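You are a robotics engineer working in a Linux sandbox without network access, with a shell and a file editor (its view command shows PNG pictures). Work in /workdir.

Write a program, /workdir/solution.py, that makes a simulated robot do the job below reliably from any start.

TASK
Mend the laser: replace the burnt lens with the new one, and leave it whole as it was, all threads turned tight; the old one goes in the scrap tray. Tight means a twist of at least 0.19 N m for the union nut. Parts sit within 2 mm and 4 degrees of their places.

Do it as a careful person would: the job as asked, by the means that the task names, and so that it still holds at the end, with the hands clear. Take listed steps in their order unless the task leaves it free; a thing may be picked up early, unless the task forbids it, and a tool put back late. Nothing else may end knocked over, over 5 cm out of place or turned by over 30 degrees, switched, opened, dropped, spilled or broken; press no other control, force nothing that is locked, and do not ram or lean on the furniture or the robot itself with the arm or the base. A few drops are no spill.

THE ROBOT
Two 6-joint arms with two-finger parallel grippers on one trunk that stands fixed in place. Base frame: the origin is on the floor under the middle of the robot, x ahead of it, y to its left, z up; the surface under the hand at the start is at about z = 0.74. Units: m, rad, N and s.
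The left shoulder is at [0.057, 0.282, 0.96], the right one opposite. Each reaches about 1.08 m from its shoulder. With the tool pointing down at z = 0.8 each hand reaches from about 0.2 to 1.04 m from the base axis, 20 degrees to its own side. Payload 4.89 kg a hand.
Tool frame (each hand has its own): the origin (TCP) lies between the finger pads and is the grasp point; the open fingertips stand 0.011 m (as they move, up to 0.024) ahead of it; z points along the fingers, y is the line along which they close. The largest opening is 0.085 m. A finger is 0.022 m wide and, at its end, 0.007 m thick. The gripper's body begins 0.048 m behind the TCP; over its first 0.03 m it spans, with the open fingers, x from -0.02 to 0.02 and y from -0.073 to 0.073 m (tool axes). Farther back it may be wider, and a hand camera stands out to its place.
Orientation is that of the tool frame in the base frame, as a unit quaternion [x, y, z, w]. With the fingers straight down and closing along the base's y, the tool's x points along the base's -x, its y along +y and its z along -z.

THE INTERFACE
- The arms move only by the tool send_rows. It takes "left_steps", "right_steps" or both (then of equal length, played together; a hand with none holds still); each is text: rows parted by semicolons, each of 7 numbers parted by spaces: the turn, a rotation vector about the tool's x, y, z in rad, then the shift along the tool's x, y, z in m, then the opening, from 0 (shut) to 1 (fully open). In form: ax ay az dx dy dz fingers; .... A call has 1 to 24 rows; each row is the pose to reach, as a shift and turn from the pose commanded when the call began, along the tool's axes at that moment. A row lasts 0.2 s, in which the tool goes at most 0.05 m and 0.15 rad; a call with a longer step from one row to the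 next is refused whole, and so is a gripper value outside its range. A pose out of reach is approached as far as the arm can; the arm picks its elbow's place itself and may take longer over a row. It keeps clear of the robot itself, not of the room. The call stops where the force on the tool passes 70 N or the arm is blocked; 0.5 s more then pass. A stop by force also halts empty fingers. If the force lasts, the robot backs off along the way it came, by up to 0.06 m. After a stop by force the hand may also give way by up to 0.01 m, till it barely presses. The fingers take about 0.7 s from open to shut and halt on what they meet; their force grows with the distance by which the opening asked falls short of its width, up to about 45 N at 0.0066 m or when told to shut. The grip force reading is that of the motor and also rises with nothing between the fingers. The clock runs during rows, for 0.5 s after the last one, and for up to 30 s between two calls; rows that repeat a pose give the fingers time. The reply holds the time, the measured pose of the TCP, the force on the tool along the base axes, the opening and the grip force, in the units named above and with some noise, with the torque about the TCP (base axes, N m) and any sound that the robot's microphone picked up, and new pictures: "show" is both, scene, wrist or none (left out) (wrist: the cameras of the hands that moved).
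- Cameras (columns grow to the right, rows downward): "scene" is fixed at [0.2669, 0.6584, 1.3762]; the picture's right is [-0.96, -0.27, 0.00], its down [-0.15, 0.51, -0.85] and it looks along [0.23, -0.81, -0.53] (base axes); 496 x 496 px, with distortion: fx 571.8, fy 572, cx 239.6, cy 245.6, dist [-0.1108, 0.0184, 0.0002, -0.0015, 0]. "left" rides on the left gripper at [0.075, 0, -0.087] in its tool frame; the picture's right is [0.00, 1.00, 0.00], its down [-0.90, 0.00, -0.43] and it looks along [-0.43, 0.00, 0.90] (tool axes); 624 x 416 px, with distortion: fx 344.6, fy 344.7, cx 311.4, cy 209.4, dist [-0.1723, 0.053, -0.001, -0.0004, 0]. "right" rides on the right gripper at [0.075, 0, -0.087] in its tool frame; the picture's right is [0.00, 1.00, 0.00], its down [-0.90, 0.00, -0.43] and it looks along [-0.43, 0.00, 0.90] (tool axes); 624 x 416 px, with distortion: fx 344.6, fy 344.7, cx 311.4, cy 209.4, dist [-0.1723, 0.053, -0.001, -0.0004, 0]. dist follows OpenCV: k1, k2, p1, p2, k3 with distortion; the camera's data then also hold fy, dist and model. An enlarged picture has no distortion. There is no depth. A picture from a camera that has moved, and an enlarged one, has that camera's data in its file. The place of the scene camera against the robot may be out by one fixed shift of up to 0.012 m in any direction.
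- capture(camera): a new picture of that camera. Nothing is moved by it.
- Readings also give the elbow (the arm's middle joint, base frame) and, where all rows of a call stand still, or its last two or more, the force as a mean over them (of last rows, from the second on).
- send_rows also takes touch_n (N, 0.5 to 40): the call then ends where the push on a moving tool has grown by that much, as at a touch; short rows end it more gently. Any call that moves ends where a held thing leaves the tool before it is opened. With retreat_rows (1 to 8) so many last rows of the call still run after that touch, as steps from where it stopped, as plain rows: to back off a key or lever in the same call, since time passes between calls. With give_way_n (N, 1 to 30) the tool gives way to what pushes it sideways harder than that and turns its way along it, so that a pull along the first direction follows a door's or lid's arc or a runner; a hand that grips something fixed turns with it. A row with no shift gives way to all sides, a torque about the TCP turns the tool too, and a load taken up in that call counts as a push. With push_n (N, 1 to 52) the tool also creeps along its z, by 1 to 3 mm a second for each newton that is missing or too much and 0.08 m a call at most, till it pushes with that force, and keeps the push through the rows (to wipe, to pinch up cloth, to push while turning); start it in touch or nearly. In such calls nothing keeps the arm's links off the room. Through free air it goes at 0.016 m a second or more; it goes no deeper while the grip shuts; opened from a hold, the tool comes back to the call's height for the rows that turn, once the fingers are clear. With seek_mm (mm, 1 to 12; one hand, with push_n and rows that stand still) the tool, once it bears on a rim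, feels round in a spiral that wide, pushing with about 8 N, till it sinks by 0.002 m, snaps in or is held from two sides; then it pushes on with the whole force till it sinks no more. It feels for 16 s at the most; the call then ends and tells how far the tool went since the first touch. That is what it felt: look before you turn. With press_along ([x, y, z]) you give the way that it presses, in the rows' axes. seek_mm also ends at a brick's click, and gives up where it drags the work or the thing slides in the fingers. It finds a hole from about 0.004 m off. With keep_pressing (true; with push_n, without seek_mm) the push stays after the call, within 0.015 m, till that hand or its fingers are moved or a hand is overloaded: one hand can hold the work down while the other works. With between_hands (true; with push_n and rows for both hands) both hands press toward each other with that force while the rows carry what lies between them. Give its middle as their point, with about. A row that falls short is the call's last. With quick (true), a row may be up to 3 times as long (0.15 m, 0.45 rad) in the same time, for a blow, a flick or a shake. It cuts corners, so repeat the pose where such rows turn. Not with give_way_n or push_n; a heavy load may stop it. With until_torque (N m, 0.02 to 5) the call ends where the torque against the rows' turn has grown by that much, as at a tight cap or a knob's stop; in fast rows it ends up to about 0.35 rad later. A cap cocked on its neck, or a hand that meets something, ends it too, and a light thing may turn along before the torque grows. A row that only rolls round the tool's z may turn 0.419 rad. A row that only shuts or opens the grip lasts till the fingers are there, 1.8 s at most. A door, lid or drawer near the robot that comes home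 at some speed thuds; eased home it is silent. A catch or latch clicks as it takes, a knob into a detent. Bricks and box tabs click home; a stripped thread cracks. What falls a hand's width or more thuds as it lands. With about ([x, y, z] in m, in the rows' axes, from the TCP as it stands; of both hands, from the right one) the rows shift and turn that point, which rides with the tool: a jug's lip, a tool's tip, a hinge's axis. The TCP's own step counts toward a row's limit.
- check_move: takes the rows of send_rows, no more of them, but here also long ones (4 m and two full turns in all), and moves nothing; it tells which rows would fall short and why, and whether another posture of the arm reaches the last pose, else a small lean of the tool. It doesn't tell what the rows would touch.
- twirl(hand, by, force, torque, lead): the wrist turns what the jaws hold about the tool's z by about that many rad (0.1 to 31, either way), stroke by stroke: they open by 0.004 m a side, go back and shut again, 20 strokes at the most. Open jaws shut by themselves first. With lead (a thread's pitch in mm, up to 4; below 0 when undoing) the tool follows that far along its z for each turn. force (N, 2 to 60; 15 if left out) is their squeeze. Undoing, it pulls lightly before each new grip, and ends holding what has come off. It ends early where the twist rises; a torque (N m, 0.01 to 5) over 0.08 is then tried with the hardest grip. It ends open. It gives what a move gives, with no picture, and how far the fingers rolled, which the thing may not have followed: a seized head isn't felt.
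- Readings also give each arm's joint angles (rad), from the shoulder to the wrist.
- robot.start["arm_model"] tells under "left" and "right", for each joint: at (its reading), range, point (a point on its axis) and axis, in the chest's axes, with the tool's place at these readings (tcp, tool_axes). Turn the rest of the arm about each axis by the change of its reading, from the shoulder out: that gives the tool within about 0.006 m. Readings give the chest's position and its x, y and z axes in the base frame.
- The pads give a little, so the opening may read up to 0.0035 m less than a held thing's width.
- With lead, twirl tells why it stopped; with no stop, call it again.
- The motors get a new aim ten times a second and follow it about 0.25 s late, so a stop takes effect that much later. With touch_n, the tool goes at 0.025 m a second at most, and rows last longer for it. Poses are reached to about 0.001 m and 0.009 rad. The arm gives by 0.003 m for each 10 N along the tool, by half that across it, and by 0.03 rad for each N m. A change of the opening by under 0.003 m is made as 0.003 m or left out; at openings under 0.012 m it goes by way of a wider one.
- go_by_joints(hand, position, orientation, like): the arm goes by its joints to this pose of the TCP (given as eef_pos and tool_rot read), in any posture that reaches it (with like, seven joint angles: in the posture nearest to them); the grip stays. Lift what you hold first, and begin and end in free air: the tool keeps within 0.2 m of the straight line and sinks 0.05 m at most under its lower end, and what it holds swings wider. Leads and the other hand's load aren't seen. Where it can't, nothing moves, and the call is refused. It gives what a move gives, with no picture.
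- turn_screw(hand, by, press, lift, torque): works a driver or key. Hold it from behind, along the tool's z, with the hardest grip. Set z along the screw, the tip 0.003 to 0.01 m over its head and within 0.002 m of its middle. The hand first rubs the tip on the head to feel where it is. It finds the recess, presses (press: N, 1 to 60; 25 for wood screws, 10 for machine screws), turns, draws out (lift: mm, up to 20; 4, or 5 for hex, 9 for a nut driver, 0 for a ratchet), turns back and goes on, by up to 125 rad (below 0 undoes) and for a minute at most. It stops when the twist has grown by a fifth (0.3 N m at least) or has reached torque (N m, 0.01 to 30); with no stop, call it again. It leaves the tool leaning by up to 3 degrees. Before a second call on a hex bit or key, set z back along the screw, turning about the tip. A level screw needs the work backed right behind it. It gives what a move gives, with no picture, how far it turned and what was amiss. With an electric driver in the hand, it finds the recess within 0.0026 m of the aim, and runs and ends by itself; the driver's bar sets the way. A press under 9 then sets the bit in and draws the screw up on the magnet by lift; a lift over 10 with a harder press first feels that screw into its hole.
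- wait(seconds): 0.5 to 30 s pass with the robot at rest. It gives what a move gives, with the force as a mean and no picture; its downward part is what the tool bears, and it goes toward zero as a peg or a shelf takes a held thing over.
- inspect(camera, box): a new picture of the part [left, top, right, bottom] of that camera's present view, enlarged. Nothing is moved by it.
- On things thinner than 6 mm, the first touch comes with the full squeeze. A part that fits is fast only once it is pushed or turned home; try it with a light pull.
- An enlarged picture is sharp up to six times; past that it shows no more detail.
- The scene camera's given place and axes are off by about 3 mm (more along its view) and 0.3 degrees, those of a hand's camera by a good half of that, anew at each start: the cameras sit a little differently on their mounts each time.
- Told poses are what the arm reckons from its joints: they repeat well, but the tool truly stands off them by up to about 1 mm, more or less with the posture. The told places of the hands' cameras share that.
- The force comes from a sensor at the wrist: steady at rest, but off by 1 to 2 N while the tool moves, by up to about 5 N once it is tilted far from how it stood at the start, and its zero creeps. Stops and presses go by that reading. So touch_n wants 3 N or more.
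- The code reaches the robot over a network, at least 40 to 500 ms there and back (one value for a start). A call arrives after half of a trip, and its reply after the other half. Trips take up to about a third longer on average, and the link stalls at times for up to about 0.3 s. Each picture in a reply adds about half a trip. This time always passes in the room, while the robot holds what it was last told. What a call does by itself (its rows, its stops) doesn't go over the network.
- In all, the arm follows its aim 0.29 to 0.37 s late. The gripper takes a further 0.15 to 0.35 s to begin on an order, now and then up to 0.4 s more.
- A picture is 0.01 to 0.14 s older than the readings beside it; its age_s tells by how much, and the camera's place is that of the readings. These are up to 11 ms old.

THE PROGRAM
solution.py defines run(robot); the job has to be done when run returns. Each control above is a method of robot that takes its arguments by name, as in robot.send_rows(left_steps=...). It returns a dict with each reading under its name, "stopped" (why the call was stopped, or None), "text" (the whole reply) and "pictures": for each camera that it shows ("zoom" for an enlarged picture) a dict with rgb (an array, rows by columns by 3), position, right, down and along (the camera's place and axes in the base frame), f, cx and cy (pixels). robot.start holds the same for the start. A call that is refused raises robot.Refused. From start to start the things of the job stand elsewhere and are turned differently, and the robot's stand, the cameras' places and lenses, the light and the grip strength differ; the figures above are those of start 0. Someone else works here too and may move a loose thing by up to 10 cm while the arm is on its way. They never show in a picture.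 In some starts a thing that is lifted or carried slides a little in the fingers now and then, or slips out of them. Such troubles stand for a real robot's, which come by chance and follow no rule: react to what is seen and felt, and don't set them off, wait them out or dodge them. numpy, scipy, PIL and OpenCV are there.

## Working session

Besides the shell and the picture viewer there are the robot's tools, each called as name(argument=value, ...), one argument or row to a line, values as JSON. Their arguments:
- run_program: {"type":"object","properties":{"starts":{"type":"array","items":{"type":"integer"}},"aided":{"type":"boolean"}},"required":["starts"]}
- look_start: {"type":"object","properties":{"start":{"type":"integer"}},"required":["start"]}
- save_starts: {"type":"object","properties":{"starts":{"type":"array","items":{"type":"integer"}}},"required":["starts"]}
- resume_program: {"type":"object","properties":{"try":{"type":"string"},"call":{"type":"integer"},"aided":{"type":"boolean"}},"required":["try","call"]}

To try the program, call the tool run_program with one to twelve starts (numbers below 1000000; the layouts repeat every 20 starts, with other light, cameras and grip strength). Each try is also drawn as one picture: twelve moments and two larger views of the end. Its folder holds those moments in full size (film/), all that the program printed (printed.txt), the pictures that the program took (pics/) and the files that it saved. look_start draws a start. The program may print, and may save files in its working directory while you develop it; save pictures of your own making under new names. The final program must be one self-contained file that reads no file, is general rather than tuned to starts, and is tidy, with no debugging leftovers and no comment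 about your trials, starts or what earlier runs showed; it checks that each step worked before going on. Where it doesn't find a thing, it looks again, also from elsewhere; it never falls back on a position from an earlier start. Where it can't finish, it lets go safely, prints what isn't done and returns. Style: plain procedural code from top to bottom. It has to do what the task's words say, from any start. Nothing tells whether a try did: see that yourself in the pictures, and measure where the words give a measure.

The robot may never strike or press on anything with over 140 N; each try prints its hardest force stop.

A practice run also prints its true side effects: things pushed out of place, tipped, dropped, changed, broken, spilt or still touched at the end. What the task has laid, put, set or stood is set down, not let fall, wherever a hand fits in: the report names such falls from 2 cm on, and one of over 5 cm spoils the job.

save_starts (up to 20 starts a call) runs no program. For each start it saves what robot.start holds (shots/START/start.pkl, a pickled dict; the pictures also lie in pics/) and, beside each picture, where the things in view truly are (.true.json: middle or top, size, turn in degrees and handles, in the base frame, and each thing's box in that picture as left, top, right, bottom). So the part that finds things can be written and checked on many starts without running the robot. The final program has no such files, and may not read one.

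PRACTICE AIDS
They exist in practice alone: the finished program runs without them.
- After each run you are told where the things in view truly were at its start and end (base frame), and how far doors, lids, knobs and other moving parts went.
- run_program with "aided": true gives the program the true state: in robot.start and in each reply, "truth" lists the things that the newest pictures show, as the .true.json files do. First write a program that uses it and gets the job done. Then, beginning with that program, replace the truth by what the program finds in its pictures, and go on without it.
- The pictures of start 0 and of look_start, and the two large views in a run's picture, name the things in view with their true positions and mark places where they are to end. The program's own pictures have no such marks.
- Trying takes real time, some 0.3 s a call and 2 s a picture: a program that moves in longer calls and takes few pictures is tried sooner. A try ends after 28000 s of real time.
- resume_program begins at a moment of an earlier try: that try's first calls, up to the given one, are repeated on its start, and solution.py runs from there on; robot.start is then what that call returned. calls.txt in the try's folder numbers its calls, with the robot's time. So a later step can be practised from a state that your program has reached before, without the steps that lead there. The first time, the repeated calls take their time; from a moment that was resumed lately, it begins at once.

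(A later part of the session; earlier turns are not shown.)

```bash
cd /workdir && sed -n 420,820p main.py
```

```text
        height = job.table + job.held.pile.clear + 0.012 + hang
    else:
        height = job.table + (OVERVIEW if large_thing_between(job, job.aim, target) else HEAD_HEIGHT + 0.037)
    height = max(height, min(target[2], job.aim[2]))
    legs = [(target, yaw, lean)]
    if target[2] < height - 0.005:
        legs.insert(0, ([*target[:2], height], yaw, lean))
    if job.aim[2] < height - 0.005:
        legs.insert(0, ([*job.aim[:2], height], None, None))
    for leg in legs:
        if move(job, *leg, step=0.025 if job.held else 0.04):
            raise Stuck('the arm met something on its way')


def set_fingers(job, opening):
    job.opening = min(opening, FULL_OPENING)
    send(job, [np.zeros(6)] * 2)


def roll(job, angle, rise=0.0, step=0.4, **stops):
    """Roll the tool about its own axis, anticlockwise seen from above. Returns whether the call was stopped."""
    count = min(int(abs(angle) / step) + 1, 24)
    return send(job, [np.array([0, 0, -angle, 0, 0, -rise]) * (row + 1) / count for row in range(count)], **stops)


def spare_reach(job, position, yaw, lean=0.0):
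    """How much farther out the arm could take the tool from this pose; also small near the ends of the wrist's roll."""
    wrist = position - tool_turn(yaw, lean).apply([0, 0, 0.242]) - job.shoulder
    distance = max(np.hypot(*wrist[:2]), 0.14)
    longest = np.hypot(np.sqrt(max(0.817 ** 2 - wrist[2] ** 2, 0)) + 0.1 * np.cos(lean), 0.133)
    pan = np.arctan2(wrist[1], wrist[0]) - np.arcsin(0.133 / distance)
    return min(longest - distance, distance - 0.2, 0.2 * (2.9 - abs(yaw - pan)))


def within_reach(job, position):
    """The position itself, or the nearest one toward the shoulder that the upright tool reaches with some to spare."""
    outward = (position - job.shoulder) * [1, 1, 0]
    return position - outward / np.linalg.norm(outward) * max(0.02 - spare_reach(job, position, 0.0), 0)


def park_left_arm(robot):
    position = np.array(robot.start['left_eef_pos'], float)
    way = np.array([min(position[0], 0.45), max(position[1], 0.5), max(position[2], 1.12)]) - position
    shift = Rotation.from_quat(robot.start['left_tool_rot']).inv().apply(way)
    count = min(int(np.linalg.norm(way) / 0.04) + 1, 24)
    rows = [' '.join(f'{value:.4f}' for value in (0, 0, 0, *shift * (row + 1) / count, 1)) for row in range(count)]
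    robot.send_rows(left_steps='; '.join(rows))


# ---------------------------------------------------------------- room on the table

def known_things(job):
    """Middle, radius and top of the head and of the loose piles."""
    return [(job.head, 0.031, job.table + HEAD_HEIGHT)] + [(thing.middle, thing.radius, thing.high)
                                                           for thing in job.loose.values()]


def table_in_view(job, pic):
    """The cells of the table that a picture shows, with neither the hand nor a known thing before them."""
    seen = sample(pic['open'], project(pic, job.cells)) > 0.99
    sight = (pic['position'] - job.cells) / (pic['position'][2] - job.table)
    for middle, radius, top in known_things(job):
        for level in np.linspace(0.01, top - job.table, 8):
            seen &= apart(job.cells + level * sight, middle) > radius + 0.006
    return seen


def beyond_tray(job, points):
    """How far outside the scrap tray's rim points lie; negative inside."""
    centre, yaw = job.tray
    local = (points - centre) @ Rotation.from_euler('z', yaw).as_matrix()
    return (np.abs(local[..., :2]) - TRAY_HALF).max(-1)


def known_floor(job):
    """The cells that have been seen bare at some time, and those of the scrap tray."""
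    return job.ever_bare | (job.tray is not None and beyond_tray(job, job.cells) < 0)


def large_thing_between(job, start, end):
    """Whether the straight way between two points grazes something large, such as a standing leaflet, or ends on it."""
    depth = CELL * distance_transform_edt(~known_floor(job) & (apart(job.cells, job.head) > 0.06))
    way = np.linspace(start, end, 20)
    return (apart(job.cells[depth > 0.06][:, None], way) < np.minimum(0.05 + 0.6 * apart(way, end), 0.1)).any()


def height_map(job, spared=lambda points: False):
    """How high things may stand over each cell, but for one in a spared area.

    What is not known is taken to rise steeply from its outline.
    """
    bare = job.wood | spared(job.cells)
    heights = np.where(bare, 0, np.minimum(0.005 + 1.5 * CELL * distance_transform_edt(~bare), 0.3))
    if job.tray is not None:
        outside = beyond_tray(job, job.cells)
        heights[outside < 0.015] = np.minimum(heights[outside < 0.015], TRAY_HEIGHT)
        heights[outside < 0] = TRAY_HEIGHT
        heights[outside < -0.008] = 0
    for middle, radius, top in known_things(job):
        if not spared(middle):
            heights[apart(job.cells, middle) < radius] = top - job.table
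    return heights


def room(job, heights, poses, opening):
    """For each pose (position, yaw, lean), the hand's gap to the things on the table, or its spare reach if less.

    A want of reach counts tenfold, since the gaps are reckoned cautiously and the reach is not.
    """
    half = opening / 2
    finger = [(0.006, half + 0.003, 0.016, 0.005), (-0.006, half + 0.003, 0.016, 0.005),
              (0, half + 0.009, -0.004, 0.012), (0, half + 0.016, -0.03, 0.016), (0, 0.05, -0.065, 0.02)]
    balls = np.array([(x, side * y, z, radius) for x, y, z, radius in finger for side in (-1, 1)]
                     + [(0, 0, -0.09, 0.042), (0, 0, -0.16, 0.05), (0, 0, -0.27, 0.12),
                        (0.075, 0, -0.087, 0.03), (0.045, 0, -0.1, 0.02)])
    distance = apart(job.cells, poses[0][0])
    near = (heights > 0) & (distance < np.where(heights > 0.06, 0.35, 0.17))
    near &= (distance < 0.08) | (np.indices(near.shape) % 2 == 0).all(0)
    columns, tops = job.cells[near][:, :2], job.table + heights[near]
    gaps = []
    for position, yaw, lean in poses:
        centres = position + tool_turn(yaw, lean).apply(balls[:, :3])
        spare = spare_reach(job, position + tool_turn(yaw, lean).apply(-0.06 * abs(lean) * UP), yaw, lean)
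        beside = np.linalg.norm(centres[:, None, :2] - columns, axis=-1)
        above = np.maximum(centres[:, 2:] - tops, 0)
        gaps.append((np.hypot(beside, above) - balls[:, 3:]).min(initial=min(spare, 10 * spare)))
    return np.array(gaps)


def roomiest(job, poses, gaps, bonus=0.0):
    """The pose with enough room and the least turning from where the hand is, and its room."""
    turning = np.array([0.001 * abs(yaw - job.yaw) + 0.01 * abs(lean) for _, yaw, lean in poses])
    best = np.argmax(np.minimum(gaps, 0.02) - turning + bonus * (gaps > 0.003))
    return poses[best], gaps[best]


def parking_pose(job, lean):
    """A place on bare table near the head, and a yaw, with room for the held pile and for the hand; or None."""
    heights = height_map(job)
    free = (CELL * distance_transform_edt((heights == 0) & job.wood))[::3, ::3].ravel()
    places = job.cells[::3, ::3].reshape(-1, 3)
    distance = apart(places, job.shoulder)
    merit = 1 + np.minimum(free, 0.07) - 0.1 * apart(places, job.head) - 0.3 * np.maximum(distance - 0.8, 0)
    # On the robot's side of the head, a part that slips is the likeliest to roll off the table.
    merit -= 0.15 * np.maximum(job.head[0] - places[:, 0], 0)
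    merit[(free < job.held.radius + 0.008) | (distance > 0.88)] = 0
    # A pile that is left lying should have room for the hand to lean either way when it is taken again.
    lying = load_at(job, job.position, tool_turn(0, lean)).axis[2] < 0.7
    leans = [lean, -MOST_LEAN, MOST_LEAN] if lying else [lean]
    choices = []
    for value, place in peaks(places, merit, 0, 0.04)[:12]:
        options = [[(position_for(job, place, yaw, lean), yaw, tilt) for yaw in job.yaw + YAWS] for tilt in leans]
        gaps = np.array([room(job, heights, poses, job.width + 0.014) for poses in options])
        (_, yaw, _), gap = roomiest(job, options[0], np.minimum(gaps[0], np.maximum(gaps.min(0), 0.002)))
        if gap > 0:
            choices.append((value + 2 * min(gap, 0.02), len(choices), place, yaw))
    return max(choices)[2:] if choices else None


# ---------------------------------------------------------------- finding things

def find_head(job):
    """Search the table from above for the black nut round the copper cone, and confirm it from straight over it."""
    whole = pile_of('nut', 'outer cone')
    shifts = grid_round(np.zeros(3), 0.33, 0.004).reshape(-1, 3)
    move(job, [*job.aim[:2], max(job.aim[2], 1.1)])
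    for view in ([0.5, 0], [0.68, 0], [0.35, 0], [0.55, -0.25], [0.5, 0.2]):
        move(job, [*view, 1.12], 0.0, 0.0)
        guess = thing_at(whole, np.array([*view, job.table + whole.seat]))
        for _, foot in peaks(guess.foot + shifts, likeness([take_picture(job)], guess, shifts), 0.6, 0.04)[:2]:
            move(job, within_reach(job, np.array([*foot[:2], 1.06])), 0.0, 0.0)
            thing = recognise([take_picture(job)], [thing_at(whole, foot)], 0.03)
            if thing and thing.upright:
                return np.array([*thing.foot[:2], job.table])
    raise Stuck('the laser head was not found')


def measure_head(job):
    """Fix the head's axis, the table's height and the camera's mounting error, and map the table round the head."""
    job.cells = grid_round(job.head, 0.4, CELL)
    job.wood, job.ever_bare = np.zeros((2, *job.cells.shape[:2]), bool)
    feet, terms = [], []
    for yaw in (0.0, 1.5, 3.0, STROKE_YAWS[0]):
        move(job, job.head + 0.22 * UP, yaw, 0.0)
        thing = fit_rims([take_picture(job)], on_seat(job, 'nut', 'outer cone'), [0.005 * EAST, 0.005 * NORTH])[0]
        feet.append(thing.foot[:2])
        terms.append(np.hstack([np.eye(2), job.turn.as_matrix()[:2, :2]]))
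    # The mounting error turns with the hand and the head does not.
    job.head[:2] = np.linalg.lstsq(np.vstack(terms), np.hstack(feet), rcond=None)[0][:2]

    top = np.array([*job.head[:2], on_seat(job, 'nut').high + 0.022])
    set_fingers(job, 0.041)
    move(job, top + 0.012 * UP, STROKE_YAWS[0], 0.0)
    if not move(job, top - 0.012 * UP, step=0.001, touch_n=4):
        raise Stuck('the nut was not felt where it was seen')
    job.table += job.position[2] - top[2]
    job.head[2] = job.cells[..., 2] = job.table
    move(job, job.aim + 0.006 * UP)

    nut = on_seat(job, 'nut')
    set_fingers(job, FULL_OPENING)
    move(job, grip_position(nut, job.yaw, 0.0), step=0.005, touch_n=5)
    job.camera_error = job.turn.inv().apply(nut.foot - fit_rims([take_picture(job)], nut, 0.005 * np.eye(3))[0].foot)


def on_seat(job, *names):
    """These parts as they are when fitted to the head."""
    return thing_at(pile_of(*names), job.head + pile_of(*names).seat * UP)


def look_over(job, heights, point, level):
    """Two pictures of a point from different sides, from a level or from as much higher as things round it need."""
    set_fingers(job, FULL_OPENING)
    yaws = job.yaw + YAWS
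    for rise in (0, 0.04, 0.08, 0.14, 0.22):
        position = within_reach(job, np.array([*point[:2], level + rise]))
        gaps = room(job, heights, [(position, yaw, 0.0) for yaw in yaws], FULL_OPENING)
        sweeps = [yaws[[index, index + 5]][::way] for index in range(len(yaws) - 5) for way in (1, -1)
                  if gaps[index:index + 6].min() > 0.01]
        if sweeps:
            first, last = min(sweeps, key=lambda sweep: abs(sweep[0] - job.yaw) + 0.1 * abs(sweep[1]))
            if apart(job.aim, position) > 0.01 or abs(job.lean) + abs(first - job.yaw) > 0.1:
                travel(job, position, first)
            pics = []
            for yaw in (first, last):
                move(job, position, yaw, 0.0)
                pics.append(take_picture(job))
            job.wood |= pics[0]['bare']
            return pics
    return []


def search_views(job):
    """Poses from which the whole work area round the head is seen."""
    views = [(0, 0, 0.0), (-0.1, 0.1, 1.5), (-0.1, -0.1, -1.5), (-0.05, 0, 3.0), (-0.05, 0.2, 0.0), (-0.05, -0.2, 0.0)]
    return [(within_reach(job, job.head + [x, y, OVERVIEW]), yaw) for x, y, yaw in views]


def blobs(job, pic, names):
    """The places in a picture with a spot of a part's colour and about its size, as (name, place).

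    Those come first that are near the head and where the table has been seen bare. Spots on or behind large things,
    such as a drawing on a leaflet, are left out.
    """
    seen = table_in_view(job, pic)
    places = job.cells[seen]
    doubt = apart(places, job.head) + 0.4 * ~known_floor(job)[seen]
    found = []
    for name in names:
        radius, colour = pile_of(name).radius, PARTS[name]['colour']
        score = (share(pic, colour, circle(0.7 * radius, radius), places)
                 * (1 - share(pic, colour, circle(1.9 * radius, radius), places)) ** 2)
        found += [(merit, name, place)
                  for merit, place in peaks(places, (score > 0.25) * (2 + score - doubt), 0, 2 * radius)]
    return [(name, place) for _, name, place in sorted(found, key=lambda entry: -entry[0])
            if not large_thing_between(job, job.head, place)]


def locate(job, names):
    """Find the loose pile that begins with the first of these parts, however it rests. The others may be in it."""
    spots = [(names[0], job.loose[names[0]].middle)] if names[0] in job.loose else []
    job.loose = {name: thing for name, thing in job.loose.items() if name not in names}
    runs = [names[first:last + 1] for last in range(len(names)) for first in range(last + 1)]
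    missing, in_vain = set(names), []
    for view in [None] + search_views(job) * 2:
        if view:
            travel(job, *view)
            spots = [(name, place) for name, place in blobs(job, take_picture(job), sorted(missing))
                     if not any(name == other and apart(place, near) < 0.03 for other, near in in_vain)]
        for name, place in spots[:3]:
            if name not in missing:
                continue
            by_a_wall = job.tray is not None and abs(beyond_tray(job, place)) < 0.035
            guesses = [guess for run in runs if missing.issuperset(run)
                       for guess in resting_poses(pile_of(*run), np.array([*place[:2], job.table]), by_a_wall)]
            thing = recognise(look_over(job, height_map(job), place, job.table + 0.12), guesses, 0.024)
            if thing and all(np.linalg.norm(thing.middle - other.middle) > 0.012 for other in job.loose.values()):
                job.loose[thing.pile.names[0]] = thing
                missing -= set(thing.pile.names)
            elif view:
                in_vain.append((name, place))
            if names[0] not in missing:
                return thing
    raise Stuck(f'the {names[0]} was not found')


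def find_on_head(job, names):
    """Look at the head. Returns the pile there that begins with the first of these parts, or None."""
    def look(guesses):
        heights = height_map(job, lambda points: apart(points, job.head) < 0.035)
        return recognise(look_over(job, heights, job.head, guesses[-1].high + 0.045), guesses, 0.009, on_head=True)

    seated = [on_seat(job, *names[:count + 1]) for count in range(len(names))]
    if names == ('nut',) and job.slipped:
        # A dropped nut can hang aslant on the outer cone.
        foot = on_seat(job, 'outer cone').foot
        thing = look(seated + [thing_at(pile_of('nut'), foot, axis) for axis in circle(np.sin(0.5), np.cos(0.5))])
        if thing and not thing.upright:
            return thing
    job.slipped = False
    return look(seated)


def spot_tray(job, pic):
    """The centre and the yaw of the scrap tray in this picture, or None."""
    edge = np.array([(side, along) for side in (-1, 1) for along in np.linspace(-1, 1, 7)])
    outline = np.vstack([edge, edge[:, ::-1]])
    # What lies in the tray counts as part of it.
    pic = dict(pic, yellow=np.maximum(pic['yellow'], binary_fill_holes(pic['yellow'] > 0.3) & (pic['yellow'] <= 0.3)))

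    def best(places, yaws, margin):
        found = []
        for yaw in yaws:
            middle, inside, outside = (
                share(pic, 'yellow', Rotation.from_euler('z', yaw).apply(np.c_[outline * half, np.zeros(len(outline))]),
                      places + TRAY_HEIGHT * UP) for half in (0.6 * TRAY_HALF, TRAY_HALF - margin, TRAY_HALF + margin))
            score = middle * inside * (1 - outside)
            found.append((score.max(), yaw, places[score > score.max() - 0.02].mean(0)))
        return max(found)

    places = job.cells[::2, ::2].reshape(-1, 3)
    places = places[share(pic, 'yellow', circle(0.035, TRAY_HEIGHT), places) > 0.4]
    score, yaw, centre = best(places, np.arange(0, np.pi, 0.26), 0.012) if len(places) else (0, 0, None)
    if score < 0.45:
        return None
    yaws = np.add.outer([yaw, yaw + np.pi / 2], np.linspace(-0.3, 0.3, 13)).ravel()
    _, yaw, centre = best(grid_round(centre, 0.016, 0.002).reshape(-1, 3), yaws, 0.004)
    return None if large_thing_between(job, job.head, centre) else (centre, yaw)


def locate_tray(job):
    """Find the scrap tray, first where it was last seen, and leave the hand over it."""
    views = search_views(job)
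    for _ in range(15):
        aim = job.tray
        if aim is not None:
            travel(job, within_reach(job, aim[0] + 0.01 * EAST + 0.17 * UP), 0.0)
        elif views:
            travel(job, *views.pop(0))
        else:
            break
        job.tray = spot_tray(job, take_picture(job))
        if aim is not None and job.tray is not None and apart(job.tray[0], aim[0]) < 0.02:
            return
    raise Stuck('the scrap tray was not found')


# ---------------------------------------------------------------- taking and putting

def grip_position(thing, yaw, lean):
    """Where the TCP goes to grip a pile; the fingers' lowest corners stay just over what the pile rests on."""
    turn = tool_turn(yaw, lean)
    by_its_ends = abs(turn.apply(NORTH) @ thing.axis) > 0.7
    point = thing.middle if by_its_ends else thing.foot + thing.pile.grip * thing.axis
    lowest = thing.low + 0.0025 + 0.0095 * np.cos(lean) + 0.011 * abs(np.sin(lean))
    return np.array([*point[:2], max(point[2], lowest)]) - turn.apply(0.0125 * UP)


def righting_lean(axis, lean):
    """The lean at which to put down a pile that is held at a lean, with an axis in the tool's frame.

    The pile is stood upright, or turned by a quarter toward it, if the hand can swing that far; else it stays as it is.
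    """
    needed = np.arctan2(-axis[0], -axis[2])
    possible = np.clip(needed, -MOST_LEAN, MOST_LEAN)
    return possible if abs(possible - lean) > min(abs(needed - lean), 1.4) - 0.1 else lean


def choose_grip(job, thing):
    """The yaw and lean, and the width to close on, that give the hand room and let it right a toppled pile."""
    def covered(points):
        along = np.clip((points - thing.foot) @ thing.axis, 0, thing.pile.height)
        return apart(points, thing.foot + np.multiply.outer(along, thing.axis)) < thing.pile.radius + 0.01

    heights = height_map(job, covered)
    heading = np.arctan2(thing.axis[1], thing.axis[0])
    kinds = [(2 * thing.pile.radius, job.yaw + YAWS if abs(thing.axis[2]) == 1 else heading + np.pi * np.arange(-2, 3))]
    if thing.pile.names == ('nut',) and abs(thing.axis[2]) < 0.3:
        kinds.append((thing.pile.height, heading + np.pi * np.arange(-1.5, 2)))
    choices = []
    for width, yaws in kinds:
        poses = [(grip_position(thing, yaw, lean), yaw, lean) for yaw in yaws for lean in LEANS]
        frames = np.array([tool_turn(yaw, lean).as_matrix() for _, yaw, lean in poses])
        gaps = room(job, heights, poses, min(width + 0.018, FULL_OPENING))
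        for failed in job.failed_grips:
            gaps -= 0.02 * (abs(frames[:, :, 1] @ failed[:, 1]) > 0.9) * (frames[:, :, 2] @ failed[:, 2] > 0.95)
        swings = np.array([abs(righting_lean(thing.axis @ frame, lean) - lean)
                           for frame, (_, _, lean) in zip(frames, poses)])
        to_be_righted = width == kinds[0][0] and thing.pile.names != ('burnt lens',)
        (_, yaw, lean), gap = roomiest(job, poses, gaps, 0.03 * swings * to_be_righted)
        choices.append((min(gap, 0.003), -width, yaw, lean))
    _, width, yaw, lean = max(choices)
    return yaw, lean, -width


def close_on(job, thing, width):
    """Shut the fingers on a pile and check that it is between them, and nothing else with it."""
    set_fingers(job, 0.0)
    if not -0.004 < job.width - width < 0.0018:
        raise Slipped
    back = job.turn.inv()
```

```bash
cd /workdir && sed -n 820,1200p main.py
```

```text
    back = job.turn.inv()
    middle, axis = back.apply(thing.middle - job.position) * [1, 0, 1], back.apply(thing.axis)
    job.held = thing_at(thing.pile, middle - axis * thing.pile.height / 2, axis)


def reach_for(job, thing, yaw, lean, width):
    """Bring the open fingers round a pile, feeling for anything in the way. Returns it as it was seen from close by."""
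    set_fingers(job, width + 0.018)
    position = grip_position(thing, yaw, lean)
    back = tool_turn(yaw, lean).apply(-UP) * (thing.high + 0.032 - position[2]) / np.cos(lean)
    travel(job, position + back, yaw, lean)
    if thing.pile.names[0] in job.loose:
        thing, agreement = fit_rims([take_picture(job)], thing, [0.004 * EAST, 0.004 * NORTH])
        if agreement < 0.08:
            raise Slipped
        position = grip_position(thing, yaw, lean)
    move(job, position + 0.9 * back, yaw, lean)
    if move(job, position, step=0.005, touch_n=5):
        raise Slipped
    return thing


def look_at_load(job):
    """Measure where the held pile sits in the fingers. A large slide or a new tilt is believed only if it is plain."""
    x, y, z = job.turn.as_matrix().T
    pics, back = [take_picture(job)], job.turn.inv()
    load, least = load_at(job, job.position, job.turn), 0.1
    for slide, span in ((0, 0.004), (0, 0.01), (0 if load.pile.flat else 0.014, 0.004)):
        guess, shifts = thing_at(load.pile, load.foot + slide * z, load.axis), [span * x, 0.002 * y, span * z]
        thing, agreement = fit_rims(pics, guess, shifts)
        tilted, tilted_agreement = fit_rims(pics, guess, shifts, [20 * span * y])
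        if tilted_agreement > agreement and tilted.axis @ load.axis < np.cos(0.0006 / load.pile.height):
            thing, agreement = tilted, tilted_agreement
        if agreement > least:
            job.held = thing_at(load.pile, back.apply(thing.foot - job.position) * [1, 0, 1], back.apply(thing.axis))
            least = 1.25 * agreement
    return least > 0.1


def lift(job, rise):
    """Raise the pile that was just gripped. If an upright one does not come along as it should, lower it again."""
    start, gripped = job.aim, job.held
    upright, most_slide = load_at(job, job.position, job.turn).upright, 0.002 + gripped.pile.grip / 4
    move(job, start + rise * UP, step=0.008)
    if upright and not (look_at_load(job) and np.linalg.norm(job.held.foot - gripped.foot) < most_slide):
        move(job, start, step=0.002, touch_n=4)
        raise Slipped


def clear_of_walls(job, thing):
    """Slide a flat pile that lies by a wall of the scrap tray to its middle, where the fingers fit round it.

    One that leans on a wall is first tried as it is. Returns the pile as it then lies.
    """
    for _ in range(3):
        if not thing.pile.flat or beyond_tray(job, thing.middle) > 0:
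            break
        locate_tray(job)
        way = (job.tray[0] - thing.middle) * [1, 1, 0]
        if np.linalg.norm(way) < 0.014 or (abs(thing.axis[2]) < 1 and not job.failed_grips):
            break
        top = np.array([*thing.middle[:2], thing.high + 0.024])
        set_fingers(job, 0.0)
        move(job, top + 0.008 * UP, step=0.015)
        if move(job, top - 0.016 * UP, step=0.001, touch_n=4):
            move(job, job.aim + way, step=0.002, push_n=4)
            set_aim(job, job.position, job.turn)
        move(job, job.aim + 0.04 * UP, step=0.01)
        job.loose[thing.pile.names[0]] = thing_at(thing.pile, thing.foot + way, thing.axis)
        thing, job.failed_grips = locate(job, thing.pile.names), []
    return thing


def take(job, thing):
    """Pick a pile up from the table or from the head."""
    yaw, lean, width = choose_grip(job, thing)
    job.failed_grips.append(tool_turn(yaw, lean).as_matrix())
    close_on(job, reach_for(job, thing, yaw, lean, width), width)
    job.failed_grips = []
    lift(job, 0.016 if thing.pile.names[0] in job.loose else job.table + thing.pile.clear + 0.012 - thing.low)
    job.loose.pop(thing.pile.names[0], None)


def position_for(job, place, yaw, lean):
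    """The TCP's position at which the held pile is over a place, with the lowest of pile and fingers level with it."""
    load = load_at(job, np.zeros(3), tool_turn(yaw, lean))
    return place - [*load.middle[:2], min(load.low, -0.022 * np.cos(lean) - 0.011 * abs(np.sin(lean)))]


def let_go(job):
    """Open the fingers gently, a little at first, and draw them straight up."""
    width, rise = job.width, load_at(job, job.position, job.turn).high + 0.03 - job.position[2]
    job.held = None
    for gap in (0.004, 0.014):
        set_fingers(job, width + gap)
    move(job, job.aim + rise * UP, step=0.015)


def set_down(job, place, yaw, lean):
    """Set the held pile down on the table or in the tray. Returns False, still holding it, if something is beneath."""
    travel(job, position_for(job, place + 0.03 * UP, yaw, lean), yaw, lean)
    if load_at(job, job.position, job.turn).upright:
        look_at_load(job)
    for level, step in ((0.006, 0.004), (-0.014, 0.001), (-0.034, 0.001)):
        if move(job, position_for(job, place + level * UP, yaw, lean), step=step, touch_n=4):
            break
    if job.position[2] > position_for(job, place, yaw, lean)[2] + 0.009:
        return False
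    job.loose[job.held.pile.names[0]] = load_at(job, job.position, job.turn)
    let_go(job)
    return True


def park(job):
    """Set the held pile down on free table, as nearly upright as the hand can turn it."""
    for lean in [righting_lean(job.held.axis, job.lean)] * 3 + [0.0]:
        pose = parking_pose(job, lean)
        if pose and set_down(job, *pose, lean):
            return
        if pose:
            job.wood[apart(job.cells, pose[0]) < 0.04] = False
    raise Stuck('there is no free place on the table to park a part')


def resting_level(job, pile):
    """The height of a pile's foot when it is put on the head; the nut then rests on top of its thread."""
    return job.table + pile.seat + (THREAD_LENGTH if pile.names[0] == 'nut' else 0)


def seat_on_head(job):
    """Lower the held pile onto the head till it bears on its seat. Returns whether it got there."""
    def pose(nudge, level):
        yaw, lean = np.clip(job.yaw, STROKE_YAWS[0], 3.0), righting_lean(job.held.axis, job.lean)
        return position_for(job, np.array([*job.head[:2], level]) + nudge, yaw, lean), yaw, lean

    seat, above = resting_level(job, job.held.pile), job.table + job.held.pile.clear + 0.012
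    travel(job, *pose(0, above))
    for nudge in [0, 0, *circle(0.002, 0, 6)]:
        look_at_load(job)
        move(job, *pose(nudge, above))
        touched = (move(job, *pose(nudge, seat + 0.006), step=0.004, touch_n=4)
                   or move(job, *pose(nudge, seat - 0.005), step=0.001, touch_n=4))
        level = load_at(job, job.position, job.turn).foot[2]
        if not touched or level < seat + 0.002:
            return touched
        above = level + 0.005
        move(job, job.aim + 0.005 * UP)
    return False


def recover(job):
    """After a slip or a missed grip, open the fingers, rise clear and map the table anew."""
    job.held, job.slipped = None, True
    set_fingers(job, max(job.opening, job.width + 0.004))
    set_fingers(job, max(job.opening, 0.07))
    travel(job, *search_views(job)[0])
    job.tray = spot_tray(job, take_picture(job)) or job.tray


# ---------------------------------------------------------------- the thread

def comes_free(job, nut):
    """Pull lightly on the nut if it is near the top of its thread. If the thread still holds it, go back."""
    if nut.foot[2] < resting_level(job, nut.pile) - 0.001:
        return False
    before = job.position[2]
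    send(job, [[0, 0, 0, 0, 0, -0.002], [0, 0, 0, 0, 0, -0.004], [0, 0, 0, 0, 0, -0.004]])
    if job.position[2] > before + 0.0025:
        return True
    send(job, [[0, 0, 0, 0, 0, 0.004]])
    return False


def nut_at(job, level):
    """The nut on its thread, with its foot as near to a level as the thread allows."""
    nut = on_seat(job, 'nut')
    return thing_at(nut.pile, nut.foot + np.clip(level - nut.foot[2], 0, THREAD_LENGTH) * UP)


def unscrew(job, level):
    """Undo the nut, whose foot is at this level, by half turns till it comes free, and lift it off."""
    nut = nut_at(job, level)
    width = 2 * nut.pile.radius
    close_on(job, reach_for(job, nut, STROKE_YAWS[0], 0.0, width), width)
    for stroke in range(15):
        if comes_free(job, nut):
            lift(job, job.table + nut.pile.clear + 0.012 - load_at(job, job.position, job.turn).low)
            return
        if stroke:
            job.held = None
            set_fingers(job, width + 0.014)
            roll(job, -np.pi)
            close_on(job, nut, width)
        roll(job, np.pi, PITCH / 2)
        nut = nut_at(job, nut.foot[2] + PITCH / 2)
    raise Stuck('the nut does not come off its thread')


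def tighten(job, zero):
    """Build up the last twist in small steps and read it at rest, as the wrist relaxes after a stop."""
    for _ in range(6):
        if job.twist - zero > TIGHT or roll(job, -0.09, step=0.004, until_torque=TIGHT + 0.05 + zero - job.twist):
            break
    for _ in range(20):
        if job.twist - zero > TIGHT:
            return True
        roll(job, -0.005)
    return False


def screw_on(job):
    """Run the nut that rests on its thread down by half turns and tighten it. Returns the twist reached."""
    nut = nut_at(job, np.inf)
    width = 2 * nut.pile.radius
    reach_for(job, nut, STROKE_YAWS[1], 0.0, width)
    for _ in range(14):
        zero = job.twist
        try:
            close_on(job, nut, width)
            send(job, [[0, 0, 0, 0, 0, 0.001]])
            if roll(job, -np.pi, -PITCH / 2, step=0.14, until_torque=0.12) and tighten(job, zero):
                twist = job.twist - zero
                let_go(job)
                return twist
            nut = nut_at(job, nut.foot[2] - PITCH / 2)
        except Slipped:
            pass
        job.held = None
        set_fingers(job, width + 0.014)
        roll(job, STROKE_YAWS[1] - job.yaw)
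        move(job, grip_position(nut, job.yaw, 0.0), STROKE_YAWS[1], 0.0)
    raise Stuck('the nut does not get tight')


# ---------------------------------------------------------------- the steps

def take_off(job, names):
    """Take these parts off the head and park them."""
    thing = on_seat(job, *names)
    for _ in range(TRIES):
        try:
            if names == ('nut',) and thing.upright:
                unscrew(job, thing.foot[2])
            else:
                take(job, thing)
            park(job)
        except Slipped:
            recover(job)
        thing = find_on_head(job, names)
        if thing is None:
            return
    raise Stuck(f'the {names[0]} could not be taken off')


def set_in_tray(job):
    """Set the held pile down in the middle of the scrap tray, and look again if something is beneath it."""
    for _ in range(3):
        locate_tray(job)
        place = job.tray[0] + TRAY_FLOOR * UP
        poses = [(position_for(job, place, yaw, lean), yaw, lean) for yaw in job.yaw + YAWS for lean in LEANS]
        (_, yaw, lean), _ = roomiest(job, poses, room(job, height_map(job), poses, job.width + 0.014))
        if set_down(job, place, yaw, lean):
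            return
    raise Stuck('the burnt lens could not be set down in the scrap tray')


def scrap(job, names):
    """Take the burnt lens from the head, or from wherever it has got to, and see that it ends in the scrap tray."""
    thing = None
    for tries_left in reversed(range(TRIES)):
        try:
            take(job, clear_of_walls(job, thing or find_on_head(job, names) or locate(job, names)))
            set_in_tray(job)
        except Slipped:
            recover(job)
            thing = None
            if tries_left:
                continue
        locate_tray(job)
        thing = locate(job, names)
        if beyond_tray(job, thing.middle) < -0.005 and thing.low < job.table + 0.012:
            return
    raise Stuck('the burnt lens could not be brought to the scrap tray')


def put_on(job, names):
    """Fetch these parts from the table and seat them on the head, lowest first."""
    askew = None
    for _ in range(TRIES + 3 * len(names)):
        thing, askew = askew or clear_of_walls(job, locate(job, names)), None
        try:
            take(job, thing)
            if not (thing.upright and seat_on_head(job)):
                park(job)
                continue
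            let_go(job)
        except Slipped:
            recover(job)
        thing = find_on_head(job, names)
        if thing is None:
            if names == ('nut',):
                restore_stack(job)
            continue
        job.loose.pop(names[0], None)
        if apart(thing.foot, job.head) > 0.0018 or thing.foot[2] > resting_level(job, thing.pile) + 0.002:
            askew = thing
        else:
            names = names[len(thing.pile.names):]
            if not names:
                return
    raise Stuck(f'the {names[0]} could not be seated')


def restore_stack(job):
    """Put back those rings and cones that a falling nut has knocked off the head."""
    thing = find_on_head(job, STACK)
    if thing is None or thing.pile.names != STACK:
        put_on(job, STACK[len(thing.pile.names):] if thing else STACK)


def fasten(job, names):
    """Screw the nut down and see that it is tight on its seat."""
    twist = screw_on(job)
    nut = find_on_head(job, names)
    if nut is None or nut.foot[2] > job.table + nut.pile.seat + 0.002:
        raise Stuck('the nut is tight but not down on its seat')
    print(f'The nut is on its seat and tight at {twist:.2f} N m.')


def survey(job, names):
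    """Find and measure the head, and make sure that the new lens and the scrap tray are there."""
    park_left_arm(job.robot)
    job.head = find_head(job)
    measure_head(job)
    locate(job, names)
    locate_tray(job)


def withdraw(job):
    """Set down whatever is still held, and take the open hand up and away from the head."""
    try:
        if job.held:
            park(job)
    except Slipped:
        job.held = None
    except Exception:
        job.held = None
        for _ in range(10):
            if move(job, job.aim - 0.03 * UP, step=0.002, touch_n=4):
                break
    set_fingers(job, max(job.opening, job.width + 0.014))
    move(job, [*job.aim[:2], max(job.aim[2], job.table + 0.3)], step=0.025)


def run(robot):
    job = SimpleNamespace(robot=robot, shoulder=np.array(robot.start['chest position']) + [0.06, -0.42, 0],
                          opening=FULL_OPENING, held=None, slipped=False, failed_grips=[],
                          camera_error=np.zeros(3), wood_saturation=0.28,
                          table=0.74, head=None, tray=None, loose={}, cells=None, wood=None, ever_bare=None)
    note_readings(job, robot.start)
    set_aim(job, job.position, job.turn)
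    steps = [('find the head, the new lens and the scrap tray', survey, ('new lens',)),
             ('unscrew the nut', take_off, ('nut',)),
             ('take the rings and cones off', take_off, STACK),
             ('put the burnt lens in the scrap tray', scrap, ('burnt lens',)),
             ('fit the new lens', put_on, ('new lens',)),
             ('put the rings and cones back', put_on, STACK),
             ('put the nut back', put_on, ('nut',)),
             ('tighten the nut', fasten, ('nut',))]
    try:
        while steps:
            _, step, names = steps[0]
            step(job, names)
            steps.pop(0)
        print('The laser is mended.')
    except Exception as trouble:
        print(f'Stopped: {str(trouble) or "a part slipped"}. Not done: {"; ".join(name for name, _, _ in steps)}.')
    withdraw(job)
```

```bash
cd /workdir && cat t33.py && python t33.py | cut -c1-220 && cat dev.py
```

```text
import glob,pickle,re,os,numpy as np
rows=[]
for d in sorted(glob.glob('runs/0[23]*_start*')):
    if not os.path.exists(d+'/dump.pkl'): continue
    txt=open(d+'/log.txt').read()
    if '<< screw_on' not in txt: continue
    D=pickle.load(open(d+'/dump.pkl','rb')); t=D['pics'][-1].get('full',{}).get('union nut')
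    if not t: continue
    seg=txt[txt.rindex('>> screw_on'):txt.rindex('<< screw_on')]; seg=seg[:seg.rindex('>> let_go')]; seg=seg[seg.rindex("'until_torque': 0.12}"):]
    seq=[(m.group(1)+('*' if 'stopped' in l else '')+("'" if ' n1 ' in l else '')) for l in seg.split('\n') for m in [re.search(r'Tz (\S+)',l)] if m]
    rows.append((t['yaw'],d[5:],' '.join(seq)))
print(len(rows),sorted(int(r[0]) for r in rows))
for r in sorted(rows)[:4]+sorted(rows)[-12:]: print(r)
39 [-101, -75, -73, -71, 64, 81, 81, 81, 81, 82, 82, 82, 82, 82, 82, 83, 83, 84, 84, 84, 85, 88, 88, 88, 88, 89, 91, 99, 99, 100, 100, 100, 103, 103, 104, 104, 105, 105, 121]
(-101.0, '023_start7001', "-0.2* 0.16 0.24 0.31 0.16* 0.47'")
(-75.0, '026_start1026', "-0.22* 0.23 0.24 0.11 0.0* 0.05' 0.44'")
(-73.0, '025_start3022', "-0.23* 0.26 0.3 0.32 0.18* 0.3' 0.12' 0.66'")
(-71.0, '024_start7002', '-0.16* 0.24 0.25 0.36 0.6')
(99.0, '021_start0', "-0.31* 0.28 0.14* -0.05' 0.24' 0.45'")
(99.0, '025_start9011', "-0.12* 0.21 0.23 0.21 0.35 0.14* 0.2' 0.35' 0.56'")
(100.0, '024_start8004', "-0.2* 0.25 0.33 0.24 -0.02* -0.04' 0.21' 0.32' 0.47'")
(100.0, '026_start6034', "-0.16* 0.24 0.27 -0.02 0.13 0.28* 0.45'")
(100.0, '033_start13007', "-0.19* 0.23 0.25 0.25 0.02* 0.06' 0.21' 0.61'")
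(103.0, '021_start7', "-0.22* 0.29 0.35 0.24 0.16* 0.25' 0.42'")
(103.0, '025_start8010', "-0.16* 0.22 0.26 0.32 -0.07* 0.42'")
(104.0, '030_start87', "-0.22* 0.26 0.32 0.34 0.02* 0.25' 0.4'")
(104.0, '039_start211', "-0.11* 0.15 0.23 0.23 0.28 -0.07* 0.4'")
(105.0, '025_start8005', "-0.17* 0.15 0.27 0.33 0.26 0.22* 0.23' 0.21' 0.35' 0.53'")
(105.0, '029_start56', "-0.28* 0.06* 0.04' 0.21' 0.44'")
(121.0, '022_start5024', "0.18* 0.11' 0.36' 0.44'")
"""development wrapper: logs calls, fits and truth; the program itself is main.py"""
import sys, time, pickle, functools, importlib, traceback, numpy as np
sys.path.insert(0,'/workdir')
import main as M
np.set_printoptions(precision=4,suppress=True,linewidth=250)
LOG=[]; S={'n':0,'clock':0,'truth':{},'pics':[], 'depth':0,'full':{}}
def log(*a):
    with open('log.txt','a') as f: f.write('  '*S['depth']+' '.join(str(x) for x in a)+'\n')
NAMES={'union nut':'nut','outer cone':'cone','inner cone':'inner','powder ring':'powder','seal ring':'seal','new lens':'new','burnt lens':'burnt','scrap tray':'tray'}
class Spy:
    Refused=Exception
    def __init__(s,r): s.r=r; s.start=r.start; s.Refused=r.Refused; s.truth(r.start)
    def truth(s,r):
        t=r.get('truth') or []
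        if isinstance(t,dict): t=t.get('things',[])
        out=[]
        for o in t:
            if o['name'] in NAMES and 'centre' in o:
                c=o.get('centre',o.get('top')); v=(round(c[0]*1000),round(c[1]*1000),round(o['foot_top_z'][0]*1000) if 'foot_top_z' in o else c[2],o.get('tilt'))
                if S['truth'].get(o['name'])!=v: out.append('%s%s'%(NAMES[o['name']],v))
                S['truth'][o['name']]=v; S['full'][o['name']]=o
        if out: log('TRUTH',*out)
    def __getattr__(s,name):
        fn=getattr(s.r,name)
        def call(**kw):
            r=fn(**kw); S['n']+=1; S['clock']=r.get('clock',0)
            ex=[l for l in r['text'].split('\n') if not l.startswith(('left_','right_','chest','clock')) and 'joints allow' not in l and 'pics/' not in l and l.strip()]
            opts={k:v for k,v in kw.items() if 'steps' not in k}; rows=kw.get('right_steps','')
            if 'right_eef_pos' in r:
                log('#%d t%.1f'%(S['n'],S['clock']),name[:4],opts or '','n%d'%len(rows.split(';')) if rows else '','p',np.round(np.array(r['right_eef_pos'])*1000,1),'F',r['right_ft_force'],'Tz',r['right_wrist_torque'][2],'w',r['right_width'],'g',r['right_grasp_force'],'|'.join(ex)[:230])
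            else: log('#%d'%S['n'],name,'|'.join(ex)[:300])
            s.truth(r); return r
        return call
def short(x):
    if isinstance(x,np.ndarray): return str(np.round(x*1000,1)) if x.size<=3 else 'arr'
    if isinstance(x,(tuple,list)): return '('+', '.join(short(v) for v in x)+')' if len(x)<7 else 'list%d'%len(x)
    if isinstance(x,dict): return '{}'
    if isinstance(x,(float,np.floating)): return '%.3f'%x
    if hasattr(x,'robot'): return ''
    if hasattr(x,'pile'): return '<%s foot %s tilt %.0f hd %.0f>'%('+'.join(n.split()[0] for n in x.pile.names),short(x.foot),np.degrees(np.arccos(np.clip(x.axis[2],-1,1))),np.degrees(np.arctan2(x.axis[1],x.axis[0])))
    return str(x)
def trace(name,head=True,after=None):
    if not hasattr(M,name): return
    fn=getattr(M,name)
    @functools.wraps(fn)
    def w(*a,**k):
        if head: log('>>',name,*[short(x) for x in a]); S['depth']+=1
        t=time.process_time()
        try: r=fn(*a,**k)
        except Exception as e:
            if head: S['depth']-=1
            log('!!',name,type(e).__name__,e); raise
        if head: S['depth']-=1
        if r is not None or after or not head: log('<<',name,short(r),after(*a) if after else '','cpu%.1f'%(time.process_time()-t))
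        return r
    setattr(M,name,w)
def setup():
    importlib.reload(M)
    for n in ('find_head','locate','locate_tray','find_on_head','take','park','set_down','seat_on_head','unscrew','screw_on','recover','take_off','put_on','let_go','lift','reach_for','scrap','withdraw','clear_of_walls'): trace(n)
    trace('measure_head',after=lambda j:'head %s table %.4f cam %s'%(short(j.head),j.table,short(j.camera_error)))
    trace('look_at_load',False,after=lambda j:'foot %s tilt %.1f'%(short(j.held.foot),np.degrees(np.arctan2(-j.held.axis[0],-j.held.axis[2]))))
    for n in ('spot_tray','parking_pose','choose_grip','blobs'): trace(n,False)
    rec=M.recognise; fr=M.fit_rims
    def recognise(pics,guesses,span,**k):
        S['quiet']=True; t=time.process_time(); r=rec(pics,guesses,span,**k); m=0
        if r is not None:
            q,a=fr(pics,r,np.eye(3)*.001,blurs=(.6,)); l=M.likeness(pics,r,np.zeros((1,3)))[0]; m=a*l*(np.mean([len(M.rims_in_view(p,r)[0]) for p in pics])/400)**.4
        S['quiet']=False; log('<< recognise n%d'%len(guesses),short(r),'merit %.3f'%m,'pic%d'%len(S['pics']),'cpu%.1f'%(time.process_time()-t)); return r
    def fit_rims(*a,**k):
        r=fr(*a,**k)
        if not S.get('quiet'): log('<< fit_rims',short(r))
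        return r
    M.recognise=recognise; M.fit_rims=fit_rims
    tp=M.take_picture
    def take(job,*a,**k):
        p=tp(job,*a,**k); S['job']=job; h=job.held
        S['pics'].append(dict(n=S['n'],cam=job.camera_error.copy(),truth=dict(S['truth']),full=dict(S['full']),held=h and (h.pile.names,h.foot,h.axis),position=job.position.copy(),quat=job.turn.as_quat(),width=job.width)); return p
    M.take_picture=take
def finish():
    job=S.get('job')
    pickle.dump(dict(pics=S['pics'],job={k:v for k,v in vars(job).items() if k!='robot'} if job else None),open('dump.pkl','wb'))
def run(robot,patch=None):
    setup(); spy=Spy(robot)
    if patch: patch(spy)
    try: M.run(spy)
    except Exception: log(traceback.format_exc()); print(traceback.format_exc()[-600:])
    finish()
```

```bash
cd /workdir && python - <<'E'
import glob
for d in ['runs/039_start211','runs/039_start200','runs/039_start201']:
    txt=open(d+'/log.txt').read()
    seg=txt[txt.rindex('>> screw_on'):txt.rindex('<< screw_on')]
    L=seg.split('\n')
    print(d)
    for l in L[-26:]: print(l.strip()[:230])
E
ls runs/039_start211; tail -5 runs/039_start211/calls.txt | cut -c1-200
```

```text
runs/039_start211
#273 t497.7 send  n2 p [529.8  64.7 863.4] F [0.6, -0.3, 1.4] Tz 0.0 w 0.0724 g 0.2
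TRUTH nut(530, 65, 806, 0)
#274 t500.2 send  n8 p [529.2  64.5 862.5] F [0.6, -0.2, 1.2] Tz -0.01 w 0.0724 g 0.0
#275 t501.3 send  n1 p [529.2  64.4 863.2] F [0.8, -0.5, 1.3] Tz -0.02 w 0.0724 g 0.0
#276 t503.6 send  n2 p [529.9  64.5 863.9] F [2.3, 0.9, 4.2] Tz 0.01 w 0.0568 g 29.5
TRUTH nut(530, 65, 805, 0)
#277 t504.7 send  n1 p [529.9  64.5 863.9] F [4.2, 2.5, 1.5] Tz -0.02 w 0.0568 g 29.6
#278 t510.2 send {'until_torque': 0.12} n23 p [529.7  64.9 862.5] F [1.7, 1.5, 5.0] Tz 0.06 w 0.0568 g 29.2
#279 t512.4 send  n2 p [529.7  64.9 862.5] F [0.9, -0.1, 1.2] Tz 0.01 w 0.0724 g 0.1
#280 t514.9 send  n8 p [529.3  64.1 861.5] F [0.7, -0.3, 1.3] Tz 0.0 w 0.0724 g 0.1
#281 t516.0 send  n1 p [529.3  64.2 862.6] F [0.7, 0.3, 1.2] Tz -0.01 w 0.0724 g 0.2
#282 t517.8 send  n2 p [529.8  64.3 862.8] F [2.6, 1.0, 1.2] Tz 0.0 w 0.0568 g 29.9
#283 t518.9 send  n1 p [529.8  64.3 862.8] F [0.9, -0.3, 4.4] Tz 0.01 w 0.0568 g 29.4
#284 t525.7 send {'until_torque': 0.12} n23 p [529.6  65.1 861.8] F [0.6, 0.6, 1.9] Tz -0.11 w 0.0568 g 29.6 stopped in row 21 (right hand): the torque grew by the amount asked; the commanded pose is now the measured one
TRUTH nut(530, 65, 804, 0)
#285 t531.2 send {'until_torque': 0.55} n23 p [529.7  65.  861.6] F [-1.9, -2.1, 3.9] Tz 0.15 w 0.0568 g 30.1
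#286 t537.5 send {'until_torque': 0.29000000000000004} n23 p [529.8  65.  861.6] F [-1.0, -1.3, 3.6] Tz 0.23 w 0.0568 g 29.5
#287 t543.0 send {'until_torque': 0.21} n23 p [529.8  65.  861.6] F [0.6, 0.0, 1.2] Tz 0.23 w 0.0568 g 29.8
#288 t550.9 send {'until_torque': 0.21} n23 p [529.9  64.9 861.4] F [0.7, -0.3, 2.2] Tz 0.28 w 0.0572 g 29.6
#289 t556.8 send {'until_torque': 0.15999999999999998} n23 p [529.9  64.8 861.4] F [1.5, 0.3, 1.2] Tz -0.07 w 0.0572 g 29.5 stopped in row 20 (right hand): the torque grew by the amount asked; the commanded pose is now the measure
#290 t557.9 send  n1 p [529.9  64.8 861.3] F [-2.3, -1.3, 3.7] Tz 0.4 w 0.0572 g 29.7
>> let_go
#291 t560.0 send  n2 p [529.9  64.8 861.3] F [0.6, 0.2, 1.2] Tz -0.02 w 0.0616 g 0.2
#292 t561.5 send  n2 p [529.9  64.8 861.3] F [0.7, 0.1, 1.4] Tz -0.03 w 0.0716 g 0.0
#293 t563.0 send  n3 p [529.9  64.8 904.1] F [0.9, 0.2, 0.7] Tz -0.01 w 0.0716 g 0.0

runs/039_start200
#272 t503.9 send {'until_torque': 0.12} n23 p [480.   65.7 863.2] F [0.3, 1.7, 4.0] Tz 0.04 w 0.0567 g 24.7
TRUTH nut(480, 65, 805, 0)
#273 t506.6 send  n2 p [480.   65.7 863.2] F [-0.3, -0.1, 0.2] Tz 0.01 w 0.0725 g 0.1
TRUTH nut(480, 65, 806, 0)
#274 t509.1 send  n8 p [479.5  64.5 862. ] F [0.3, -0.1, 0.2] Tz 0.02 w 0.0725 g 0.0
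#275 t510.3 send  n1 p [479.5  64.4 863.2] F [0.4, 0.0, -0.2] Tz 0.01 w 0.0725 g 0.1
#276 t512.9 send  n2 p [480.   64.5 863.4] F [-2.1, -1.2, 2.8] Tz 0.06 w 0.0567 g 24.1
TRUTH nut(480, 65, 805, 0)
#277 t514.0 send  n1 p [480.   64.5 863.3] F [0.4, 0.2, 2.0] Tz 0.06 w 0.0567 g 24.7
#278 t519.9 send {'until_torque': 0.12} n23 p [480.   65.5 862.3] F [2.6, 2.7, 1.9] Tz 0.05 w 0.0567 g 24.7
#279 t522.5 send  n2 p [480.1  65.5 862.3] F [0.4, 0.2, -0.1] Tz 0.01 w 0.0725 g 0.1
#280 t525.0 send  n8 p [479.3  64.9 861.2] F [-0.4, 0.2, 0.3] Tz 0.0 w 0.0725 g 0.0
#281 t526.2 send  n1 p [479.6  64.8 862.6] F [-0.1, -0.2, 0.2] Tz 0.02 w 0.0725 g 0.2
#282 t528.6 send  n2 p [480.1  64.8 862.8] F [-1.3, -0.9, 1.5] Tz 0.04 w 0.0567 g 24.7
#283 t529.8 send  n1 p [480.1  64.8 862.8] F [0.1, 0.1, 1.9] Tz 0.05 w 0.0567 g 25.4
#284 t535.5 send {'until_torque': 0.12} n23 p [480.   65.6 861.6] F [1.0, 0.9, 0.8] Tz -0.17 w 0.0567 g 24.3 stopped in row 23 (right hand): the torque grew by the amount asked; the commanded pose is now the measured one
TRUTH nut(480, 65, 804, 0)
#285 t541.0 send {'until_torque': 0.64} n23 p [480.   65.5 861.6] F [-1.4, -0.8, 0.9] Tz 0.22 w 0.0567 g 25.7
#286 t546.5 send {'until_torque': 0.25} n23 p [480.1  65.4 861.6] F [0.9, 0.2, 0.1] Tz 0.32 w 0.0567 g 25.4
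#287 t552.0 send {'until_torque': 0.15000000000000002} n23 p [480.1  65.3 861.6] F [2.0, 0.8, -0.5] Tz 0.31 w 0.0567 g 25.1
#288 t557.6 send {'until_torque': 0.16000000000000003} n23 p [480.2  65.1 861.6] F [-1.2, -0.4, 1.6] Tz 0.49 w 0.0573 g 25.0
>> let_go
#289 t559.3 send  n2 p [480.1  65.1 861.6] F [-0.2, 0.0, -0.2] Tz 0.01 w 0.0617 g 0.1
#290 t561.0 send  n2 p [480.2  65.1 861.6] F [-0.3, 0.3, 0.0] Tz 0.02 w 0.0716 g 0.0
#291 t562.6 send  n3 p [479.9  65.1 905.3] F [0.0, 0.4, -0.6] Tz 0.0 w 0.0716 g 0.1

runs/039_start201
TRUTH nut(530, 15, 806, 0)
#273 t449.2 send  n8 p [529.7  15.1 862.4] F [-0.5, -0.5, -0.3] Tz 0.01 w 0.0726 g 0.0
#274 t450.2 send  n1 p [529.8  14.9 864. ] F [-0.3, -0.7, -0.2] Tz 0.0 w 0.0726 g 0.0
#275 t452.4 send  n2 p [530.   14.9 864.1] F [-1.5, -1.2, 0.3] Tz -0.04 w 0.0566 g 27.7
TRUTH nut(530, 15, 805, 0)
#276 t453.3 send  n1 p [530.   14.9 864.1] F [1.3, -0.1, 0.5] Tz 0.0 w 0.0566 g 27.9
#277 t459.5 send {'until_torque': 0.12} n23 p [529.9  15.2 863. ] F [-2.4, -1.3, 4.5] Tz 0.04 w 0.0566 g 27.4
#278 t461.0 send  n2 p [529.9  15.3 862.1] F [0.2, -0.8, 0.2] Tz 0.01 w 0.0726 g 0.0
#279 t463.4 send  n8 p [529.7  15.3 862. ] F [-0.4, -0.8, 0.1] Tz 0.01 w 0.0726 g 0.1
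#280 t464.3 send  n1 p [530.   15.1 862.9] F [-0.6, -0.8, -0.2] Tz 0.0 w 0.0726 g 0.0
#281 t466.5 send  n2 p [530.2  15.1 863. ] F [-1.2, -1.1, 0.8] Tz 0.04 w 0.0566 g 27.7
#282 t467.5 send  n1 p [530.2  15.1 863. ] F [-2.3, -2.2, 3.6] Tz -0.01 w 0.0566 g 28.2
#283 t472.6 send {'until_torque': 0.12} n23 p [530.1  15.  862.1] F [-2.5, -1.5, 3.3] Tz -0.18 w 0.0566 g 27.8 stopped in row 23 (right hand): the torque grew by the amount asked; the commanded pose is now the measured one
TRUTH nut(530, 15, 804, 0)
#284 t477.9 send {'until_torque': 0.63} n23 p [530.1  14.9 862.1] F [1.1, 0.5, -0.3] Tz 0.23 w 0.0566 g 27.5
#285 t483.3 send {'until_torque': 0.22} n23 p [530.1  14.8 862. ] F [-0.9, -1.4, -0.1] Tz 0.23 w 0.0566 g 27.5
#286 t488.6 send {'until_torque': 0.22} n23 p [530.1  14.7 862. ] F [-2.5, -1.7, 1.6] Tz 0.32 w 0.0566 g 27.7
#287 t495.6 send {'until_torque': 0.13} n23 p [530.   14.5 862. ] F [-0.9, -0.7, 0.2] Tz -0.02 w 0.0574 g 28.1 stopped in row 22 (right hand): the torque grew by the amount asked; the commanded pose is now the measured one
#288 t496.6 send  n1 p [530.   14.6 862. ] F [-1.7, -1.0, -0.1] Tz 0.25 w 0.0574 g 27.6
#289 t497.5 send  n1 p [530.   14.5 862. ] F [-2.3, -1.3, 1.3] Tz 0.3 w 0.0574 g 28.0
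#290 t498.5 send  n1 p [530.   14.5 862. ] F [0.0, -0.6, 0.2] Tz 0.44 w 0.0574 g 27.8
>> let_go
#291 t500.4 send  n2 p [530.   14.5 862. ] F [-0.4, -0.3, -0.1] Tz 0.0 w 0.0616 g 0.1
#292 t502.0 send  n2 p [530.   14.5 862. ] F [-0.3, -0.3, -0.2] Tz 0.0 w 0.0714 g 0.1
#293 t503.3 send  n3 p [530.1  14.6 905.8] F [-0.1, -0.9, -0.6] Tz -0.01 w 0.0714 g 0.0

calls.txt
dump.pkl
film
film.png
log.txt
pics
printed.txt
solution.py
296 566.0 s capture
297 569.5 s send_rows
298 569.7 s capture
299 571.5 s send_rows
300 573.4 s send_rows
```

```bash
cd /workdir && cmp main.py v/main_v6e.py && cp main.py solution.py && awk 'length>120' solution.py | wc -l && python -m pyflakes solution.py 2>&1 | head; grep -n "open(\|pickle\|truth\|import " solution.py
```

```text
0
python3.13: No module named pyflakes
7:from functools import lru_cache
8:from types import SimpleNamespace
10:import cv2
11:import numpy as np
12:from scipy.ndimage import binary_fill_holes, distance_transform_edt, label
13:from scipy.spatial.transform import Rotation
```

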